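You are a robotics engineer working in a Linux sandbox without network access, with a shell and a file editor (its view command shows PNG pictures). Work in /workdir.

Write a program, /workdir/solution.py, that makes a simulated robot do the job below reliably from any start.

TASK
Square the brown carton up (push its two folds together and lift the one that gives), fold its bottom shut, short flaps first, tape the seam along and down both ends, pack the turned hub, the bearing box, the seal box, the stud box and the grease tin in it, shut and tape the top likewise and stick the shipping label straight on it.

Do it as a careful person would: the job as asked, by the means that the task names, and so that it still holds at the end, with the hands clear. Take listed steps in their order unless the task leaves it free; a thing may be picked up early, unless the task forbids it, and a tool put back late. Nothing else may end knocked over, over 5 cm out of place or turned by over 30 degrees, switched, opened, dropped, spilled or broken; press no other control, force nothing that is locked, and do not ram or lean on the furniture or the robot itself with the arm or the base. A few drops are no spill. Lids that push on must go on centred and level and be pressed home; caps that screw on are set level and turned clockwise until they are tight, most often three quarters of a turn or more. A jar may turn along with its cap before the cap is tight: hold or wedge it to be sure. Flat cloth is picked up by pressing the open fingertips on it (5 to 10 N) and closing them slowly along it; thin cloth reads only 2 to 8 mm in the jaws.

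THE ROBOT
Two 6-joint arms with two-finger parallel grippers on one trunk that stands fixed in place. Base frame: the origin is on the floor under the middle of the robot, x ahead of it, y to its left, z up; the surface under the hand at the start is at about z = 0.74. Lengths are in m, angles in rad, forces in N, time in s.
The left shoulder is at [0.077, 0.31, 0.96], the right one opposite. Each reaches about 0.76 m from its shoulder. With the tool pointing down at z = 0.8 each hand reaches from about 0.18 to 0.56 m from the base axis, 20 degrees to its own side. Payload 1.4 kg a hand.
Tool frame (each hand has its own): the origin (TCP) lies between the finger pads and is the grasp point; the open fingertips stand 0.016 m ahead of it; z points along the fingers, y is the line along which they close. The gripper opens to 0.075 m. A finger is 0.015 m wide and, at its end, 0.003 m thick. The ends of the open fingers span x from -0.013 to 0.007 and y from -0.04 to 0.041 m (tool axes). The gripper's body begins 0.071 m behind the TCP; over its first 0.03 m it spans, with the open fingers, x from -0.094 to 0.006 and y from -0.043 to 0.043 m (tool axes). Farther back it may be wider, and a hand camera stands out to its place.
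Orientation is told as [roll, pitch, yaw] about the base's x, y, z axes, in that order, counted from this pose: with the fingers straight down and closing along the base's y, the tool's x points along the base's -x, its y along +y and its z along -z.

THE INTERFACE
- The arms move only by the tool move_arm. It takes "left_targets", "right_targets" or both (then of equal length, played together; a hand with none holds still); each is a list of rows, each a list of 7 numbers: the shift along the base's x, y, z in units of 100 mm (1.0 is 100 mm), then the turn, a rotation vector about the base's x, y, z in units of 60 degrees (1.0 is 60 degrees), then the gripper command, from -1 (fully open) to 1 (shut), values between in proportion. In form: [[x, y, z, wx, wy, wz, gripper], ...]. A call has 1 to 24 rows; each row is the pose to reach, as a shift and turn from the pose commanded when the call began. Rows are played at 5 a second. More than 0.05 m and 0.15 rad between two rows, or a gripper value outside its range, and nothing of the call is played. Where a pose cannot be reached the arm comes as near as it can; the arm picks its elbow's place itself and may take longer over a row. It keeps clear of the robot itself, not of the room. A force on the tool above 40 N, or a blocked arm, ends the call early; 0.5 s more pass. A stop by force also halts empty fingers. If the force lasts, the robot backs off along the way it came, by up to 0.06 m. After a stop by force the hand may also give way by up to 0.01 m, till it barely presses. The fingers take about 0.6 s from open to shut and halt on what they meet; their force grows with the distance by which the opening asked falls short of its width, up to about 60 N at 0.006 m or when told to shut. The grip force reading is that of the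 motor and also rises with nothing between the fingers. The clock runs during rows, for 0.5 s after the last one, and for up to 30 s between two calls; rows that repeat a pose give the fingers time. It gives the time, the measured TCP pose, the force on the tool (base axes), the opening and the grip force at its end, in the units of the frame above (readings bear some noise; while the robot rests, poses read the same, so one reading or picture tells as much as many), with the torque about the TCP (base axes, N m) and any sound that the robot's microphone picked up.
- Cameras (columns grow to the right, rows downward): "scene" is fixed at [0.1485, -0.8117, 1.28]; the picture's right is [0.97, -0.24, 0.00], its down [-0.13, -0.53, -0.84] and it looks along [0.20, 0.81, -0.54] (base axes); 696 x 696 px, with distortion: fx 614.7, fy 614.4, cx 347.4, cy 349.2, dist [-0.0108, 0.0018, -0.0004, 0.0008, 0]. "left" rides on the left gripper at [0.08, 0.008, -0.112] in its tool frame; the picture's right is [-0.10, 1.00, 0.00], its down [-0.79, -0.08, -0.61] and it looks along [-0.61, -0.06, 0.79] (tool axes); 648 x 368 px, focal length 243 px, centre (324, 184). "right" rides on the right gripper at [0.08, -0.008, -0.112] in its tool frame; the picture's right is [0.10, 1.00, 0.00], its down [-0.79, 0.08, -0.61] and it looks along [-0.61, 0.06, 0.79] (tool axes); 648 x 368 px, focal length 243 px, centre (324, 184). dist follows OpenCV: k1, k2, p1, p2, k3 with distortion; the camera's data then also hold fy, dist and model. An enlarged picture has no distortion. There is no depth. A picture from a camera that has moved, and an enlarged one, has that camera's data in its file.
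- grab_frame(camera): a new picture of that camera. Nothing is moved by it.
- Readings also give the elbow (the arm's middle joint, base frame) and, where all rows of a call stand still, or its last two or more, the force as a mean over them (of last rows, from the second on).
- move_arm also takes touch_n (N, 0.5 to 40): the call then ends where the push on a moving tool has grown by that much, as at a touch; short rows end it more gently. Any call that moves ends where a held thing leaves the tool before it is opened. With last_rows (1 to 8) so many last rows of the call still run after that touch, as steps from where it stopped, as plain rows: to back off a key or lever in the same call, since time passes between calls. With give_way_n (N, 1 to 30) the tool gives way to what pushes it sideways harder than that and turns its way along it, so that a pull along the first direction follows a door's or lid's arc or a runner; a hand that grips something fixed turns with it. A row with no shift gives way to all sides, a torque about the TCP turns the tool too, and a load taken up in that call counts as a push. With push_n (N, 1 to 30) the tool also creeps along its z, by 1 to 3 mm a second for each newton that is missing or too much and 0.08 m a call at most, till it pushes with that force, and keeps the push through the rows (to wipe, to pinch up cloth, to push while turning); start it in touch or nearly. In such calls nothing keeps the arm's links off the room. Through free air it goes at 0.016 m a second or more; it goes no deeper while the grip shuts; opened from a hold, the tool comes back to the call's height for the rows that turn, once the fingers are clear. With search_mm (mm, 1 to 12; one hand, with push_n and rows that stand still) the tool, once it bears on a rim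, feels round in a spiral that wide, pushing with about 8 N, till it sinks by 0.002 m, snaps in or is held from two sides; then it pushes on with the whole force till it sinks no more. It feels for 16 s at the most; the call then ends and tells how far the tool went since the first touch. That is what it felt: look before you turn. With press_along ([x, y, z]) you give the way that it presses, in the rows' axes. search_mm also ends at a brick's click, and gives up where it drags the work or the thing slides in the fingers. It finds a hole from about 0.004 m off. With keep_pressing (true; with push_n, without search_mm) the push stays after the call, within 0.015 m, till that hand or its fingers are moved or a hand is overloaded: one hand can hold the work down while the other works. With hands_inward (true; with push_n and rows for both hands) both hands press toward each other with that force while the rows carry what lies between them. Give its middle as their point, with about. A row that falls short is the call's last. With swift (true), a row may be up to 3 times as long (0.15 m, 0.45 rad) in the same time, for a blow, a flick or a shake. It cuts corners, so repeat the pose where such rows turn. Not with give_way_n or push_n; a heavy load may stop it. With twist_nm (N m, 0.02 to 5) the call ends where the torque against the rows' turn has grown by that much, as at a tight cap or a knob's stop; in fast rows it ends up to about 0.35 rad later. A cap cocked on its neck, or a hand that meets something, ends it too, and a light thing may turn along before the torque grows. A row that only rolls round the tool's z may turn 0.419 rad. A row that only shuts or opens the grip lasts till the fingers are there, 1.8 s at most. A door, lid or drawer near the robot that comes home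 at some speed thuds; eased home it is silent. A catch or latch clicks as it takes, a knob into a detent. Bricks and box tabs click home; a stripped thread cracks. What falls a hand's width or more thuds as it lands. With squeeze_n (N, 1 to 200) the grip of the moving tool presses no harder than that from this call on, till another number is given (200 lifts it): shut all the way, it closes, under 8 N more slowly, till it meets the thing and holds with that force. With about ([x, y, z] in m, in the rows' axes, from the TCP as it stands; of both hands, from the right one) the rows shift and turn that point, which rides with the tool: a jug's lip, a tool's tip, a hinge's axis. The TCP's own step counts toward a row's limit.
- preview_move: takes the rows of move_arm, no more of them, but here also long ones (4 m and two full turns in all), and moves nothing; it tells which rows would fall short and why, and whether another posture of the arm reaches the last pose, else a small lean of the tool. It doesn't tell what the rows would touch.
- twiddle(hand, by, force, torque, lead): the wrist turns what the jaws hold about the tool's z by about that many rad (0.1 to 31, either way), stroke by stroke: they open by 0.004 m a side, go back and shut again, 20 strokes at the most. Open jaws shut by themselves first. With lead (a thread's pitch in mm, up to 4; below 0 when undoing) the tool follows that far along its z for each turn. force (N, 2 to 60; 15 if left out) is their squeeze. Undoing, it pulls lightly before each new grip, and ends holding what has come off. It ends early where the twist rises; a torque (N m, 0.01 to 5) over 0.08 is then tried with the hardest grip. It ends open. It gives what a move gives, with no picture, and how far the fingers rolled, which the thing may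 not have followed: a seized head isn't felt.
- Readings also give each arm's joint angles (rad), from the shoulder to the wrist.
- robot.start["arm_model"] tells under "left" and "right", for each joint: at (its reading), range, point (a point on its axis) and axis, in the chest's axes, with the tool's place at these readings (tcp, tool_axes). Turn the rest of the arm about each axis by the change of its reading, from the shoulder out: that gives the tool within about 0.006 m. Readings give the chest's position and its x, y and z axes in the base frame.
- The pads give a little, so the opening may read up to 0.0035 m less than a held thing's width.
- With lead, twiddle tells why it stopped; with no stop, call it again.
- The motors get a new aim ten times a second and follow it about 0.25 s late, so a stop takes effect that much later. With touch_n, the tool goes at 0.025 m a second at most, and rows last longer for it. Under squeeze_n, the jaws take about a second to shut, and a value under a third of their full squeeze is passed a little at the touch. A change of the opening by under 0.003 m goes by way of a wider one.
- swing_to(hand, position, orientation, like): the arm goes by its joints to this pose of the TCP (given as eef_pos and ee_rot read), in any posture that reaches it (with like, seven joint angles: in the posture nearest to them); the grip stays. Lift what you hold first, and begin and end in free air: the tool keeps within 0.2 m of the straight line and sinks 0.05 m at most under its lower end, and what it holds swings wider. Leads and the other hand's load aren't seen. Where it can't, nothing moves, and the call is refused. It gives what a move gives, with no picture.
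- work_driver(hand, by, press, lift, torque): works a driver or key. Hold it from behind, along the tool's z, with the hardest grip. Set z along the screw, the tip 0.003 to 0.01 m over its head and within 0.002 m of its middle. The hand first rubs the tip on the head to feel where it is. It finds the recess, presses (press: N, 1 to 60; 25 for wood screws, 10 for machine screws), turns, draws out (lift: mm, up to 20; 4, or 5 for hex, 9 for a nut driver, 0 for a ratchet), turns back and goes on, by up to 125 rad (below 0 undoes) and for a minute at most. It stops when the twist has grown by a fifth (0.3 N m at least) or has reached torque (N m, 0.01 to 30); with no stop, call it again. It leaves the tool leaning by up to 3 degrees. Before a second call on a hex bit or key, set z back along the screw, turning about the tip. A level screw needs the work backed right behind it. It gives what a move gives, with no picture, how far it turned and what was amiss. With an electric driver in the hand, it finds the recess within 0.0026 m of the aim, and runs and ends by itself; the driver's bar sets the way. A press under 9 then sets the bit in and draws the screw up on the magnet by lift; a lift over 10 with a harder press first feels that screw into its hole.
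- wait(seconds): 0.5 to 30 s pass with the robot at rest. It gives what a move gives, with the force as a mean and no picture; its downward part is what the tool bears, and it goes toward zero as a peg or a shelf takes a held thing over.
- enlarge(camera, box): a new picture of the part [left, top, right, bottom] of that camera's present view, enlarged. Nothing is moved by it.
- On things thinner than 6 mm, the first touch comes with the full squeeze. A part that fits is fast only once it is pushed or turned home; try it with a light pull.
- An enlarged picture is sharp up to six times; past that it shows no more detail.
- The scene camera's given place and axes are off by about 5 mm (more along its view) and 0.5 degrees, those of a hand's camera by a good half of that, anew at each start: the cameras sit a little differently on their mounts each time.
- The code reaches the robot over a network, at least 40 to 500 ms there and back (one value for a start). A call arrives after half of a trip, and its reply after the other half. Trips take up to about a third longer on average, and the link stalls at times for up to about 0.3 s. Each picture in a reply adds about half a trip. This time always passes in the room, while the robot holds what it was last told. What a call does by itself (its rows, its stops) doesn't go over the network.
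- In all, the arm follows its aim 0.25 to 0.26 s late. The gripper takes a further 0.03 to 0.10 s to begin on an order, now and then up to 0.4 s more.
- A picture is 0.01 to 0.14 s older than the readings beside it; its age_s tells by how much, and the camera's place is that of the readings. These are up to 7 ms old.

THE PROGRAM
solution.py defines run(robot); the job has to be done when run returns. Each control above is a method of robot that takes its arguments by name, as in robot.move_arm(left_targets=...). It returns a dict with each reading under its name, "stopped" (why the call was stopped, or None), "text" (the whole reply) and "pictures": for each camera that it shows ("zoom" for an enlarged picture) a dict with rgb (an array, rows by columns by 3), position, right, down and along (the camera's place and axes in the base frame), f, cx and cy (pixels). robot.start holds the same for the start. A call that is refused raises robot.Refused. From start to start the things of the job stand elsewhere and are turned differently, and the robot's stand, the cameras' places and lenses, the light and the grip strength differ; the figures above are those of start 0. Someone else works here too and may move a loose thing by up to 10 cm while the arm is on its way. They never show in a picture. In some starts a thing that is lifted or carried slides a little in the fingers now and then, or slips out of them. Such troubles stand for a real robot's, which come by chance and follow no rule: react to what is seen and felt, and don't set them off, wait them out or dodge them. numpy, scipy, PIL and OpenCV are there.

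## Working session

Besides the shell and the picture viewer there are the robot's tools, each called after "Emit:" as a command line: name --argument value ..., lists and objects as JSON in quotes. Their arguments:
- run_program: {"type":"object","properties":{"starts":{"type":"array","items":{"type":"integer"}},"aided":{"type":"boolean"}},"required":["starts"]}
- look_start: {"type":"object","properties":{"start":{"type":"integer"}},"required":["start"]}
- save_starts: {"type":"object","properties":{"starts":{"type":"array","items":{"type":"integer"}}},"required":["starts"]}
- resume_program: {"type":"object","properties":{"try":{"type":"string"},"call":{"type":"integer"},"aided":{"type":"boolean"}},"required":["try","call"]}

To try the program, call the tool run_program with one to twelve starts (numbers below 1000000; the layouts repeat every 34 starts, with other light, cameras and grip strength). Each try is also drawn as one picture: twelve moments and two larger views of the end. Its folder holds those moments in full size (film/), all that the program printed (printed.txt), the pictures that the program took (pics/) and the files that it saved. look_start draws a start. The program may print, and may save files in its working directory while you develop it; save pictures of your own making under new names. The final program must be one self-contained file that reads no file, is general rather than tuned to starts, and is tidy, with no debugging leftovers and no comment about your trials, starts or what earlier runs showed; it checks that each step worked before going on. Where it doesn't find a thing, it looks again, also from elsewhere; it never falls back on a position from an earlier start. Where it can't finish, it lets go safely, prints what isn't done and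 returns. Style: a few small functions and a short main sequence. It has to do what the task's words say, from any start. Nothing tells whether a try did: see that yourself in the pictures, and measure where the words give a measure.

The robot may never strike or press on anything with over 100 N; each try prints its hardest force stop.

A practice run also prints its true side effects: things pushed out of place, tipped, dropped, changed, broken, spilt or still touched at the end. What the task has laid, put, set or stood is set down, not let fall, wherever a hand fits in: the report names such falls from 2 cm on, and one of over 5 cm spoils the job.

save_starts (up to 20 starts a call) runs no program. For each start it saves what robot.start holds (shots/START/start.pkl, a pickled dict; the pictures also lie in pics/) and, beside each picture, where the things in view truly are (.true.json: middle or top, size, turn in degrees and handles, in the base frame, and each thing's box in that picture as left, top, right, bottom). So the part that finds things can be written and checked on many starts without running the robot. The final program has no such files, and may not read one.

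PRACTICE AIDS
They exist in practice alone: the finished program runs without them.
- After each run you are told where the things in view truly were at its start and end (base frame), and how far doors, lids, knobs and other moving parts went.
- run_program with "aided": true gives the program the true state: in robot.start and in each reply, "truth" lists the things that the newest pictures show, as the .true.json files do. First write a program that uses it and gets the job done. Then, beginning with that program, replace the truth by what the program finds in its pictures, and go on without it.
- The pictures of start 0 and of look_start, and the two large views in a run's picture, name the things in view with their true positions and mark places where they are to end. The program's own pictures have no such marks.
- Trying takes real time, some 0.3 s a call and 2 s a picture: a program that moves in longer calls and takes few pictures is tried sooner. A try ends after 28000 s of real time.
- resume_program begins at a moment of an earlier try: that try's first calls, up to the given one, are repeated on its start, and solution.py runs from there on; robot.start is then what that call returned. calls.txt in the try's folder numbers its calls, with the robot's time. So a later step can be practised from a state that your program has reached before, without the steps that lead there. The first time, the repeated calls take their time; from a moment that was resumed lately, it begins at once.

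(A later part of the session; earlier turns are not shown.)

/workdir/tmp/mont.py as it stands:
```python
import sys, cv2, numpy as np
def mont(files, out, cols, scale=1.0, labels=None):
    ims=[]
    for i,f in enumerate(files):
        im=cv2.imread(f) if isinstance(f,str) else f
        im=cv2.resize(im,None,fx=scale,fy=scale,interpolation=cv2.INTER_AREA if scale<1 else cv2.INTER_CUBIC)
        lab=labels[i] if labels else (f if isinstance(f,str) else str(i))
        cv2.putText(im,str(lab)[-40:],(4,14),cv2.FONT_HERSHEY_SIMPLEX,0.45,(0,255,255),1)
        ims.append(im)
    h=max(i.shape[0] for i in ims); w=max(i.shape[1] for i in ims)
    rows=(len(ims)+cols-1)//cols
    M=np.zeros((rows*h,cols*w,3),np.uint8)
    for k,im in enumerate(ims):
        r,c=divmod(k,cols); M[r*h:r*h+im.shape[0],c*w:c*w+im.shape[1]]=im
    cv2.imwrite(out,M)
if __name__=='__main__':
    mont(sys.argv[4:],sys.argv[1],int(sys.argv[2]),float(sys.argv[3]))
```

```bash
cd /workdir; cat dev/rig.py; cat dev/core.py
```

```text
class Stuck(Exception):
    """A step that cannot be done."""


class Upset(Stuck):
    """A step that went amiss and may be tried again."""


def blend(a, b, share):
    """The aim that share of the way from aim a to aim b."""
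    R = Rot.from_rotvec(share * rotvec(b.R @ a.R.T)).as_matrix() @ a.R
    return Aim(a.at + share * (b.at - a.at), R, b.grip, a.push + share * (b.push - a.push))


def after(last, aim):
    """An aim in which what was left out stays as it was."""
    return Aim(*(old if new is None else new for old, new in zip(last, aim)))


def steps_between(a, b, speed, spin):
    """How many rows it takes from one pose to another."""
    return int(np.ceil(5 * max(np.linalg.norm(b[0] - a[0]) / speed,
                               np.linalg.norm(rotvec(b[1] @ a[1].T)) / spin, 0.01)))


class Rig:
    """Both arms and the cameras."""

    def __init__(self, robot):
        self.robot = robot
        self.left, self.right = Arm('left', robot.start), Arm('right', robot.start)
        self.arms = (self.left, self.right)
        self.reply, self.eyes = robot.start, Eyes(robot, self.arms)
        self.goods, self.slides, self.grasp, self.gun_home = {}, [], None, None
        self.blocks = {'table': Block(vec(0.6, 0, TABLE - 0.1), np.eye(3), vec(0.4, 1, 0.1)),
                       'bench': Block(vec(0, 0, 0.77), np.eye(3), vec(0.165, 0.48, 0.1))}

    def note(self, reply):
        self.reply = reply
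        for arm in self.arms:
            arm.read(reply)
        return reply

    def play(self, aims, **options):
        """Play equally many aims for one or both arms as rows; a call that ends early is an upset."""
        rows, last = {arm: [] for arm in aims}, {arm: arm.sent for arm in aims}
        for step in zip(*aims.values()):
            step = [arm.reachable(aim) for arm, aim in zip(aims, step)]
            sent = {arm: arm.command(aim) for arm, aim in zip(aims, step)}
            count = max(steps_between(last[arm], sent[arm], 0.245, 0.74) for arm in aims)
            for arm, aim in zip(aims, step):
                ends = [Aim(*pose, aim.grip, aim.push) for pose in (last[arm], sent[arm])]
                rows[arm] += [(blend(*ends, (k + 1) / count), aim) for k in range(count)]
            last = sent
        for first in range(0, len(rows[arm]), 24):
            targets = {arm.name + '_targets': [
                [*((row.at - arm.sent[0]) * 10).tolist(), *(rotvec(row.R @ arm.sent[1].T) / np.radians(60)).tolist(),
                 row.grip] for row, _ in part[first:first + 24]] for arm, part in rows.items()}
            reply = self.note(self.robot.move_arm(**targets, **options))
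            for arm, part in rows.items():
                row, arm.aim = part[first:first + 24][-1]
                arm.sent = row[:2]
                self.trace(arm, reply)  # DEV
            trouble = reply['stopped'] or next((key for key in reply if 'out of reach' in key or 'leant on' in key), None)
            if trouble:
                for arm in self.arms if reply['stopped'] else rows:
                    self.relax(arm)
                raise Upset(trouble)

    def relax(self, arm):
        """Command an arm to stand where it is, so that the next rows start from a known pose."""
        with suppress(self.robot.Refused):
            angles = Rot.from_matrix(arm.told[1] @ DOWN).as_euler('xyz')
            told = arm.told
            self.note(self.robot.swing_to(hand=arm.name, position=arm.told[0].tolist(), orientation=angles.tolist(),
                                          like=np.insert(arm.readings, 2, 0).tolist()))
        arm.reset(arm.aim.grip)
        arm.sent, arm.trim = told, np.zeros(6)
        self.trace(arm, self.reply)  # DEV

    def follow(self, paths, speed=0.2, spin=0.7, hold=0, **options):
        """Move arms together in straight lines through equally many aims each."""
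        aims = {arm: [arm.aim] for arm in paths}
        for step in zip(*paths.values()):
            legs = {arm: (aims[arm][-1], after(aims[arm][-1], to)) for arm, to in zip(paths, step)}
            count = max(steps_between(arm.command(a), arm.command(b), speed, spin) for arm, (a, b) in legs.items())
            for arm, (a, b) in legs.items():
                aims[arm] += [blend(a, b, (k + 1) / count) for k in range(count)]
        self.play({arm: part[1:] + part[-1:] * hold for arm, part in aims.items()}, **options)

    def others(self, but=()):
        return [block for name, block in self.blocks.items() if name not in but]

    @contextmanager
    def ignoring(self, names):
        known, self.blocks = self.blocks, {name: block for name, block in self.blocks.items() if name not in names}
        yield
        self.blocks = known

    def ease(self, arm, aim, blocks):
        """How freely an arm stands at an aim: the room of its joints (rad) or of its body (dm), whichever is less."""
        q, room = arm.solve(*arm.tool(aim))
        if room < 0:
            return room
        sent = arm.balls(q + arm.bias(aim, q) if aim.push.any() else q - arm.offset, aim.grip) - np.r_[arm.shift, 0]
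        return min(room, 10 * gap(arm.balls(q, aim.grip)[:-2], blocks), 10 * gap(sent, [self.blocks['bench']]))

    def easiest(self, arm, styles, aims, blocks, enough):
        """Of several styles, each of which gives some aims, the first easy enough or else the easiest; and its ease."""
        return best_of(styles, lambda style: (self.ease(arm, aim, blocks) for aim in aims(style)), enough)

    def partner(self, arm, margin=0.0):
        """Blocks that fill the other arm."""
        other = self.arms[arm is self.left]
        balls = other.body(other.q, SHUT)[1:len(other.held) + 22:2]
        return [Block(ball[:3], np.eye(3), np.full(3, ball[3] + margin)) for ball in balls]

    def apart(self, *aims):
        """How far (dm) the two arms stay from each other at their aims."""
        left, right = (arm.body(arm.solve(*arm.tool(aim))[0], aim.grip) for arm, aim in zip(self.arms, aims))
        return 10 * (np.linalg.norm(left[:, None, :3] - right[:, :3], axis=2) - left[:, 3:] - right[:, 3]).min()

    def route(self, arm, goal, margin):
        """Joint angles that lead an arm round the known things and the other arm to a goal."""
        blocks = self.others() + self.partner(arm, margin)
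        ends = (arm.aim, goal)
        vias = [arm.reachable(aim._replace(at=aim.at + up * Z - back * aim.R[:, 2]))
                for aim in ends for up, back in ((0.05, 0), (0.11, 0), (0.18, 0), (0.02, 0.06), (0.1, 0.08))]
        midway = blend(*ends, 0.5)
        vias += [arm.reachable(aim._replace(at=midway.at + up * Z)) for aim, up in ((midway, 0.02), (midway, 0.07), (goal, 0.01), (arm.aim, 0.01))]
        vias += [Aim(arm.shoulder + (x, y, 0.08), facing(np.degrees(np.arctan2(y, x)), 35))
                 for x, y in ((0.36, 0), (0.3, -0.2), (0.3, 0.2))]
        nodes = np.array([arm.confined(arm.solve(*arm.tool(aim))[0], 0.03) for aim in (*ends, *vias)])
        room = lambda q: gap(arm.balls(q, goal.grip), blocks)
        need = np.minimum([room(q) - 0.003 for q in nodes[:2]], 0.025)
        length = np.linalg.norm((nodes[:, None] - nodes) * (2, 2, 2, 1, 1, 0.5), axis=2) + 0.2
        cost = length + [2 * arm.load[0] * (arm.chain(q)[0][2] - TABLE) ** 2 for q in nodes]
        tried = set()
        while True:
            before = shortest_path(cost, indices=1, return_predecessors=True)[1]
            way = [0]
            while way[-1] != 1:
                way.append(before[way[-1]])
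            fresh = [leg for leg in zip(way, way[1:]) if leg not in tried]
            if not fresh:
                return nodes[way]
            for i, j in fresh:
                tried |= {(i, j), (j, i)}
                steps = np.linspace(nodes[i], nodes[j], int(length[i, j] / 0.1) + 2)
                wanted = np.min([need[k] + 0.06 * np.linalg.norm(steps - nodes[k], axis=1) for k in (0, 1)], axis=0)
                lack = (np.minimum(wanted, 0.025) - [room(q) for q in steps]).max()
                cost[(i, j), (j, i)] += 2000 * max(lack, 0)

    def lead(self, arm, goal, margin):
        """Move an arm through free air by its joints, which keeps the way within reach."""
        way = self.route(arm, goal, margin)
        poses = [arm.chain(q)[:2] for a, b in zip(way, way[1:])
                 for q in np.linspace(a, b, int(np.abs((b - a) * (1.4, 1.4, 1.4, 1, 1, 1)).max() / 0.13) + 2)[1:]]
        arm.trim = np.zeros(6)
        self.play({arm: [Aim(p + R @ arm.tip, R, goal.grip) for p, R in poses[:-1]] + [goal]})

    def sidestep(self, arm):
        """Shift an arm that has come too near the trunk or the other arm to where it has more room."""
        robot, things, grip = self.partner(arm, 0.055) + [self.blocks['bench']], self.others(), arm.aim.grip
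        need = min(gap(arm.balls(arm.q, grip), things), 0.01)

        def room(aim):
            q, joints = arm.solve(*arm.tool(aim))
            return gap(arm.balls(q, grip), robot) + 10 * min(gap(arm.balls(q, grip), things) - need, 0) + min(joints - 0.03, 0)
        if gap(arm.balls(arm.q, grip), robot) < 0.02 and not arm.aim.push.any():
            with suppress(Upset):
                self.follow({arm: [max((Aim(arm.at + 0.05 * way, arm.aim.R) for way in BALL), key=room)]}, speed=0.1)

    def travel(self, goals):
        """Bring arms to their goals, one after the other."""
        goals = {arm: arm.reachable(after(arm.aim, goal)) for arm, goal in goals.items()}
        crowded = lambda arm: -gap(arm.balls(arm.solve(*arm.tool(goals[arm]))[0], SHUT), self.partner(arm))
        for margin in (0.01, 0.04, 0.06, 0.07):
            try:
                for arm in sorted(goals, key=crowded):
                    if not all(map(np.allclose, goals[arm], arm.aim)):
                        self.lead(arm, goals[arm], margin)
                return
            except Upset as trouble:
                if margin > 0.06 or 'out of reach' not in str(trouble):
                    raise
                for arm in self.arms:
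                    self.sidestep(arm)

    def arrive(self, goals, what, has_moved):
        """Bring hands near a thing and look whether it still stands where it stood, which may take them away again."""
        self.travel(goals)
        if has_moved():
            raise Upset(f'the {what} has been moved')
        self.travel(goals)

    def go(self, arm, at=None, R=None, grip=None, push=np.zeros(3), **options):
        self.follow({arm: [Aim(at, R, grip, push)]}, **options)

    def shift(self, arm, by, **options):
        self.go(arm, arm.aim.at + by, **options)

    def steer(self, arm, *ways):
        """Allow, in the next moves, for how far an arm has strayed along directions in which nothing holds it."""
        arm.trim = arm.trim + 0.7 * np.r_[sum(((arm.aim.at - arm.at) @ way) * way for way in ways), np.zeros(3)]

    def settle(self, *arms, within=0.0015, tries=3):
        """Take out sag and friction, so that arms in free air stand where they were sent."""
        for done in range(tries):
            off = {arm: np.r_[arm.tool(arm.aim)[0] - arm.p, rotvec(arm.aim.R @ arm.R.T)] for arm in arms}
            off = {arm: error for arm, error in off.items()
                   if np.linalg.norm(error[:3]) > within or np.linalg.norm(error[3:]) > 0.025}
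            if not off:
                return
            for arm, error in off.items():
                if done and np.linalg.norm(error[:3]) > 0.016:
                    raise Upset(f'the {arm.name} hand is held up')
                arm.trim = arm.trim + 0.8 * error
            self.play({arm: [arm.aim] for arm in off})


from collections import namedtuple
from contextlib import contextmanager, suppress
from copy import copy

import numpy as np
import cv2
from scipy.ndimage import map_coordinates, uniform_filter1d
from scipy.sparse.csgraph import shortest_path
from scipy.spatial import ConvexHull
from scipy.spatial.transform import Rotation as Rot

TABLE = 0.74
DOWN = np.diag([-1.0, 1.0, -1.0])
X, Y, Z = np.eye(3)
OPEN, SHUT = -1.0, 1.0
FINGERTIP, WRIST, NO_LOAD = 0.016 * Z, 0.0437 * X + 0.1665 * Z, (0.0, np.zeros(3))
Aim = namedtuple('Aim', 'at R grip push', defaults=(None, None, None, np.zeros(3)))
Block = namedtuple('Block', 'at R half')
GRID = np.mgrid[-1:1:7j, -1:1:5j, -1:1:3j].reshape(3, -1).T
STIFFNESS, MOST_GIVE = np.array([80.0, 80.0, 80.0, 10.0, 10.0, 10.0]), 0.095


def vec(*a):
    return np.array(a, float)


def unit(v):
    return np.asarray(v, float) / np.linalg.norm(v)


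def turn(axis, degrees):
    return Rot.from_rotvec(unit(axis) * np.radians(degrees)).as_matrix()


def rotvec(matrix):
    return Rot.from_matrix(matrix).as_rotvec()


def facing(heading, lean, roll=0.0):
    """Tool axes: fingers leaning from straight down toward a heading, rolled about themselves (degrees)."""
    return turn(Z, heading) @ turn(Y, -lean) @ turn(Z, roll) @ DOWN


def heading(v):
    return np.degrees(np.arctan2(v[1], v[0]))


def sincos(degrees):
    return np.sin(np.radians(degrees)), np.cos(np.radians(degrees))


def gap(balls, blocks):
    """The least distance between balls (x, y, z, radius) and blocks; less than zero where they overlap."""
    at, R, half = map(np.array, zip(*blocks))
    beyond = np.abs((balls[:, :3] - at[:, None]) @ R) - half[:, None]
    return float((np.linalg.norm(np.maximum(beyond, 0), axis=2) + np.minimum(beyond.max(axis=2), 0) - balls[:, 3]).min())


def clearance(blocks, others):
    """The least distance between two sets of blocks."""
    dots = lambda some: np.pad(np.vstack([at + (GRID * half) @ R.T for at, R, half in some]), ((0, 0), (0, 1)))
    return min(gap(dots(blocks), others), gap(dots(others), blocks))


def best_of(choices, ease, enough):
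    """The first choice that is easy enough, or else the easiest; and its ease."""
    best, found = -np.inf, None
    for choice in choices:
        least = enough
        for value in ease(choice):
            least = min(least, value)
            if least <= best:
                break
        if least > best:
            best, found = least, choice
        if best >= enough:
            break
    return found, best


class Spot:
    """A place on the table with a heading: u runs along it (a), v to its left (n), z up."""

    def __init__(self, at, degrees):
        self.at, self.heading, self.R = vec(at[0], at[1], TABLE), float(degrees), turn(Z, degrees)
        self.a, self.n = self.R[:, 0], self.R[:, 1]

    def __call__(self, u=0.0, v=0.0, z=0.0):
        return self.at + self.R @ (u, v, z)

    def block(self, size, u=0.0, v=0.0):
        return Block(self(u, v, size[2] / 2), self.R, vec(*size) / 2)

    def moved(self, u=0.0, v=0.0, degrees=0.0):
        return Spot(self(u, v), self.heading + degrees)

    def off(self, other):
        """How far apart two spots are, counting a turn by what it does 0.1 m from the middle."""
        return np.linalg.norm(self.at - other.at) + 0.1 * np.linalg.norm(self.a - other.a)

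    def toward(self, other, share):
        return Spot(self.at + share * (other.at - self.at), self.heading + share * (other.heading - self.heading))


def jaws(width):
    """Gripper command for an opening in metres."""
    return float(np.clip(1 - 2 * width / 0.075, -1, 1))


def hand_balls(width):
    """Balls that fill a hand, in its own axes; the last two are the fingertips."""
    body = [(-0.044, 0, -0.167, 0.038), (-0.044, 0, -0.125, 0.034), (0.08, 0, -0.112, 0.019), (0.035, 0, -0.112, 0.012)]
    body += [(x, y, -0.086, 0.02) for x in (-0.077, -0.044, -0.011) for y in (-0.026, 0.026)]
    fingers = ((-0.06, 0.01, -0.06, 0.015), (-0.012, 0.01, -0.055, 0.016), (-0.03, 0.005, -0.03, 0.011),
               (-0.005, 0.003, -0.02, 0.011), (-0.003, -0.003, 0.009, 0.007))
    return np.array(body + [(x, side * (width / 2 + out), z, r) for x, out, z, r in fingers for side in (1, -1)])


class Arm:
    """One arm: its readings, the pose last commanded and its kinematics."""

    def __init__(self, name, start):
        self.name = name
        model = start['arm_model'][name]
        real = [0, 1, 3, 4, 5, 6]
        chest, axes = vec(*start['chest position']), np.array(start['chest axes']).T
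        self.zero = np.array(model['at'])[real]
        self.limits = np.array(model['range'])[real]
        self.points = np.array(model['point'])[real] @ axes.T + chest
        self.axes = np.array([unit(a) for a in np.array(model['axis'])[real] @ axes.T])
        self.home = (axes @ model['tcp'] + chest,
                     Rot.from_matrix(axes @ np.array(model['tool_axes']).T).as_matrix())
        self.shoulder = vec(*self.points[0, :2], self.points[1, 2])
        self.offset, self.shift = np.zeros(6), np.zeros(3)
        self.read(start)
        self.tip, self.load, self.held, self.trim = FINGERTIP, NO_LOAD, np.zeros((0, 4)), np.zeros(6)
        self.reset(jaws(self.width))

    def read(self, reply):
        get = lambda key: np.array(reply[self.name + '_' + key], float)
        self.told = get('eef_pos'), Rot.from_euler('xyz', get('ee_rot')).as_matrix() @ DOWN
        self.force, self.width = get('force'), float(get('width'))
        self.readings = get('joint angles')[[0, 1, 3, 4, 5, 6]]
        self.q = self.readings + self.offset
        self.p, self.R = self.turned(self.told[0] + self.shift, self.told[1], self.readings, self.offset)

    def chain(self, q):
        """Tool pose, and each joint's point and axis, at these joint angles."""
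        R, t, points, axes = np.eye(3), self.shift, [], []
        for point, axis, angle in zip(self.points, self.axes, q - self.zero):
            points.append(R @ point + t)
            axes.append(R @ axis)
            step = cv2.Rodrigues(axis * angle)[0]
            t = t + R @ (point - step @ point)
            R = R @ step
        return R @ self.home[0] + t, R @ self.home[1], np.array(points), np.array(axes)

    @property
    def ends(self):
        """The true angles at which the joints' readings reach their limits."""
        return self.limits + self.offset[:, None]

    def levers(self, q):
        """How the tool shifts and turns with each joint."""
        p, _, points, axes = self.chain(q)
        return np.cross(axes, p - points).T, axes.T

    def turned(self, p, R, q, by):
        """A pose near the joint angles q, after the joints have turned by so much."""
        (here, faced), (there, turned) = self.chain(q)[:2], self.chain(q + by)[:2]
        return p + there - here, turned @ faced.T @ R

    def solve(self, p, R):
        """Joint angles for a pose, and how far (rad) the nearest joint stays from its end."""
        x, z = R[:, 0], R[:, 2]
        wrist = p - R @ WRIST - self.shoulder - self.shift
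        swing = np.arctan2(wrist[1], wrist[0])
        out = vec(np.cos(swing), np.sin(swing), 0)
        pitch = np.arctan2(-z[2], z @ out)
        far, high = wrist @ out - 0.0738 * np.cos(pitch) - 0.02, wrist[2] + 0.0738 * np.sin(pitch)
        stretch = (far ** 2 + high ** 2 - 0.264 ** 2 - 0.2522 ** 2) / (2 * 0.264 * 0.2522)
        bend = np.arccos(np.clip(stretch, -1, 1))
        upper = np.arctan2(high, far) + np.arctan2(0.2522 * np.sin(bend), 0.264 + 0.2522 * np.cos(bend))
        side = np.sin(pitch) * out + np.cos(pitch) * Z
        mirror = np.sign(self.axes[0, 2])
        q = vec(mirror * swing, np.pi / 2 - upper, bend + 0.2402, pitch + upper - bend - 0.2402,
                np.pi / 2 - mirror * np.arcsin(np.clip(z @ np.cross(Z, out), -1, 1)),
                mirror * np.arctan2(np.cross(x, side) @ z, -side @ x))
        room = min((q - self.ends[:, 0]).min(), (self.ends[:, 1] - q).min(), bend - self.offset[2] - 0.15)
        return q, float(room if stretch < 1 else 1 - stretch - 0.15)

    def balls(self, q, grip):
        """Balls that fill the arm and what it holds; the last two are the fingertips."""
        p, R, points, _ = self.chain(q)
        wrist = p - R @ WRIST
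        links = np.vstack([np.linspace(points[2], points[3], 5), (points[3] + points[4]) / 2, wrist + 0.065 * unit(points[4] - wrist)])
        hand = np.vstack([self.held, hand_balls(0.0375 * (1 - grip))])
        return np.vstack([np.c_[links, [0.04] * 6 + [0.034]], np.c_[p + hand[:, :3] @ R.T, hand[:, 3]]])

    def body(self, q, grip):
        """The same balls, with those of the upper arm before them."""
        points = self.chain(q)[2]
        return np.vstack([np.c_[np.linspace(points[1], points[2], 6)[:5], np.full(5, 0.04)], self.balls(q, grip)])

    def confined(self, q, margin=0.0):
        return np.clip(q, *(self.ends + (margin, -margin)).T)

    def reachable(self, aim):
        """The aim with the tool turned as little as it takes to bring it within reach."""
        R = aim.R
        for _ in range(40):
            p = aim.at - R @ self.tip
            q, room = self.solve(p, R)
            if room >= 0.03:
                break
            if q[2] - self.offset[2] < 0.43:
                R = turn(np.cross(R[:, 2], aim.at - self.shoulder), 2) @ R
            else:
                R = self.chain(self.confined(q, 0.035))[1]
        return aim._replace(R=R)

    def tool(self, aim):
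        """The tool's pose for an aim of the working tip."""
        return aim.at - aim.R @ self.tip, aim.R

    def bias(self, aim, q):
        """How far from the angles q of an aim the joints must be sent, for their offsets and their give under load and push."""
        p, R = self.tool(aim)
        points, axes = self.chain(q)[2:]
        loads = ((self.load[0] * Z, p + R @ self.load[1]), (aim.push, aim.at))
        give = sum(np.cross(axes, at - points) @ force for force, at in loads) / STIFFNESS
        give = give / max(np.linalg.norm(give @ np.cross(axes, p - points)) / MOST_GIVE, 1)
        return self.confined(q + give, 0.015) - self.offset - q

    def command(self, aim):
        """The pose to command for an aim."""
        q = self.confined(self.solve(*self.tool(aim))[0])
        p, R = self.turned(*self.tool(aim), q, self.bias(aim, q))
        return p - self.shift + self.trim[:3], Rot.from_rotvec(self.trim[3:]).as_matrix() @ R

    def work_with(self, tip, load=NO_LOAD, held=()):
        """From now on aims place this point of the tool; load is a weight and where it hangs, held its balls."""
        self.aim = self.aim._replace(at=self.aim.at + self.aim.R @ (tip - self.tip))
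        self.tip, self.load, self.held = tip, load, np.reshape(held, (-1, 4))

    def reset(self, grip):
        self.aim, self.sent = Aim(self.at, self.R, grip), self.told

    @property
    def at(self):
        return self.p + self.R @ self.tip


class Camera:
    """A picture with the place of the camera that took it."""

    def __init__(self, picture):
        self.rgb = np.asarray(picture['rgb'])
        self.at = np.array(picture['position'], float)
        axes = np.array([picture[k] for k in ('right', 'down', 'along')], float).T
        self.R = Rot.from_matrix(axes).as_matrix()
        self.K = np.array([[picture['f'], 0, picture['cx']],
                           [0, picture.get('fy', picture['f']), picture['cy']], [0, 0, 1.0]])
        self.dist = np.array(picture.get('dist', np.zeros(5)), float)

    def project(self, points):
        points = np.asarray(points, float)
        c = (points.reshape(-1, 3) - self.at) @ self.R
        x, y = (c[:, :2] / np.maximum(c[:, 2:], 1e-4)).T
        k1, k2, p1, p2, k3 = self.dist
        r2 = np.minimum(x * x + y * y, 4.0)
        gain = 1 + r2 * (k1 + r2 * (k2 + r2 * k3))
        u = x * gain + 2 * p1 * x * y + p2 * (r2 + 2 * x * x)
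        v = y * gain + p1 * (r2 + 2 * y * y) + 2 * p2 * x * y
        uv = np.c_[u, v] * np.diag(self.K)[:2] + self.K[:2, 2] - 0.5
        return uv.reshape(points.shape[:-1] + (2,))

    def rays(self, pixels):
        pixels = np.asarray(pixels, float).reshape(-1, 1, 2) + 0.5
        flat = cv2.undistortPoints(pixels, self.K, self.dist).reshape(-1, 2)
        return np.c_[flat, np.ones(len(flat))] @ self.R.T

    def on_plane(self, pixels, z):
        rays = self.rays(pixels)
        return self.at + rays * ((z - self.at[2]) / rays[:, 2])[:, None]
```

```bash
cd /workdir; d=runs/074_start327; python3 tmp/mont.py tmp/m.png 3 0.7 $d/pics/192_zoom.png $d/pics/193_left.png $d/pics/206_zoom.png $d/pics/207_left.png $d/pics/296_zoom.png $d/film.png; grep -h -A14 '^hook.* 0.04 ' runs/07[0-4]*/trace.txt | grep -E 'lip height|^L.* c[0-9]{2,3}/[12][0-9]' | cut -c1-110 | head -40
```

```text
L t228 at 347,-223,744 e 10,1,-3 d 0,-1,1 F 2,-1,11 w0.0 c96/16 
L t229 at 348,-223,744 e 10,2,-4 d 0,-1,1 F 1,1,12 w0.0 c98/16 
lip height -1.5041275229999984 (np.float64(0.7455507856277426), np.float64(0.7422859681931788))
L t327 at 420,-257,748 e 4,-5,0 d -1,-1,0 F 4,-6,6 w0.0 c86/13 
L t329 at 427,-261,757 e 11,-9,9 d -3,-2,0 F 0,-1,1 w0.0 c103/16 stopped in row 3 (left hand): the arm was blo
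L t357 at 352,-186,744 e 9,1,-2 d 0,-1,1 F 2,2,11 w0.0 c87/15 
L t468 at 374,-278,756 e 10,-7,8 d -2,-2,0 F 0,0,-1 w0.0 c103/17 stopped in row 24 (left hand): the arm was bl
L t319 at 322,-252,753 e 14,-9,6 d -2,-3,0 F 1,0,0 w0.3 c108/21 stopped in row 24 (left hand): the arm was blo
L t344 at 325,-248,753 e 17,-11,6 d -3,-3,0 F 0,0,0 w0.3 c115/22 stopped in row 24 (left hand): the arm was bl
L t369 at 324,-245,753 e 14,-9,7 d -2,-3,0 F 0,0,0 w0.3 c114/21 stopped in row 24 (left hand): the arm was blo
L t394 at 322,-242,752 e 14,-9,6 d -3,-3,0 F -1,0,0 w0.3 c113/21 stopped in row 24 (left hand): the arm was bl
L t421 at 320,-240,754 e 14,-8,7 d -2,-3,0 F 0,-1,-1 w0.3 c112/21 stopped in row 24 (left hand): the arm was b
L t447 at 317,-233,752 e 14,-7,6 d -2,-3,0 F 1,0,0 w0.3 c111/21 stopped in row 24 (left hand): the arm was blo
L t311 at 376,-289,762 e 16,-7,10 d -3,-3,1 F 0,-1,0 w0.3 c108/20 stopped in row 24 (left hand): the arm was b
L t280 at 352,-201,747 e 11,2,-3 d 0,-1,1 F 3,-2,10 w0.0 c91/16 
L t281 at 352,-200,746 e 11,2,-3 d 0,-1,1 F 3,1,11 w0.0 c94/16 
lip height -1.2462931783421283 (np.float64(0.7475119691719401), np.float64(0.7437444065107973))
```

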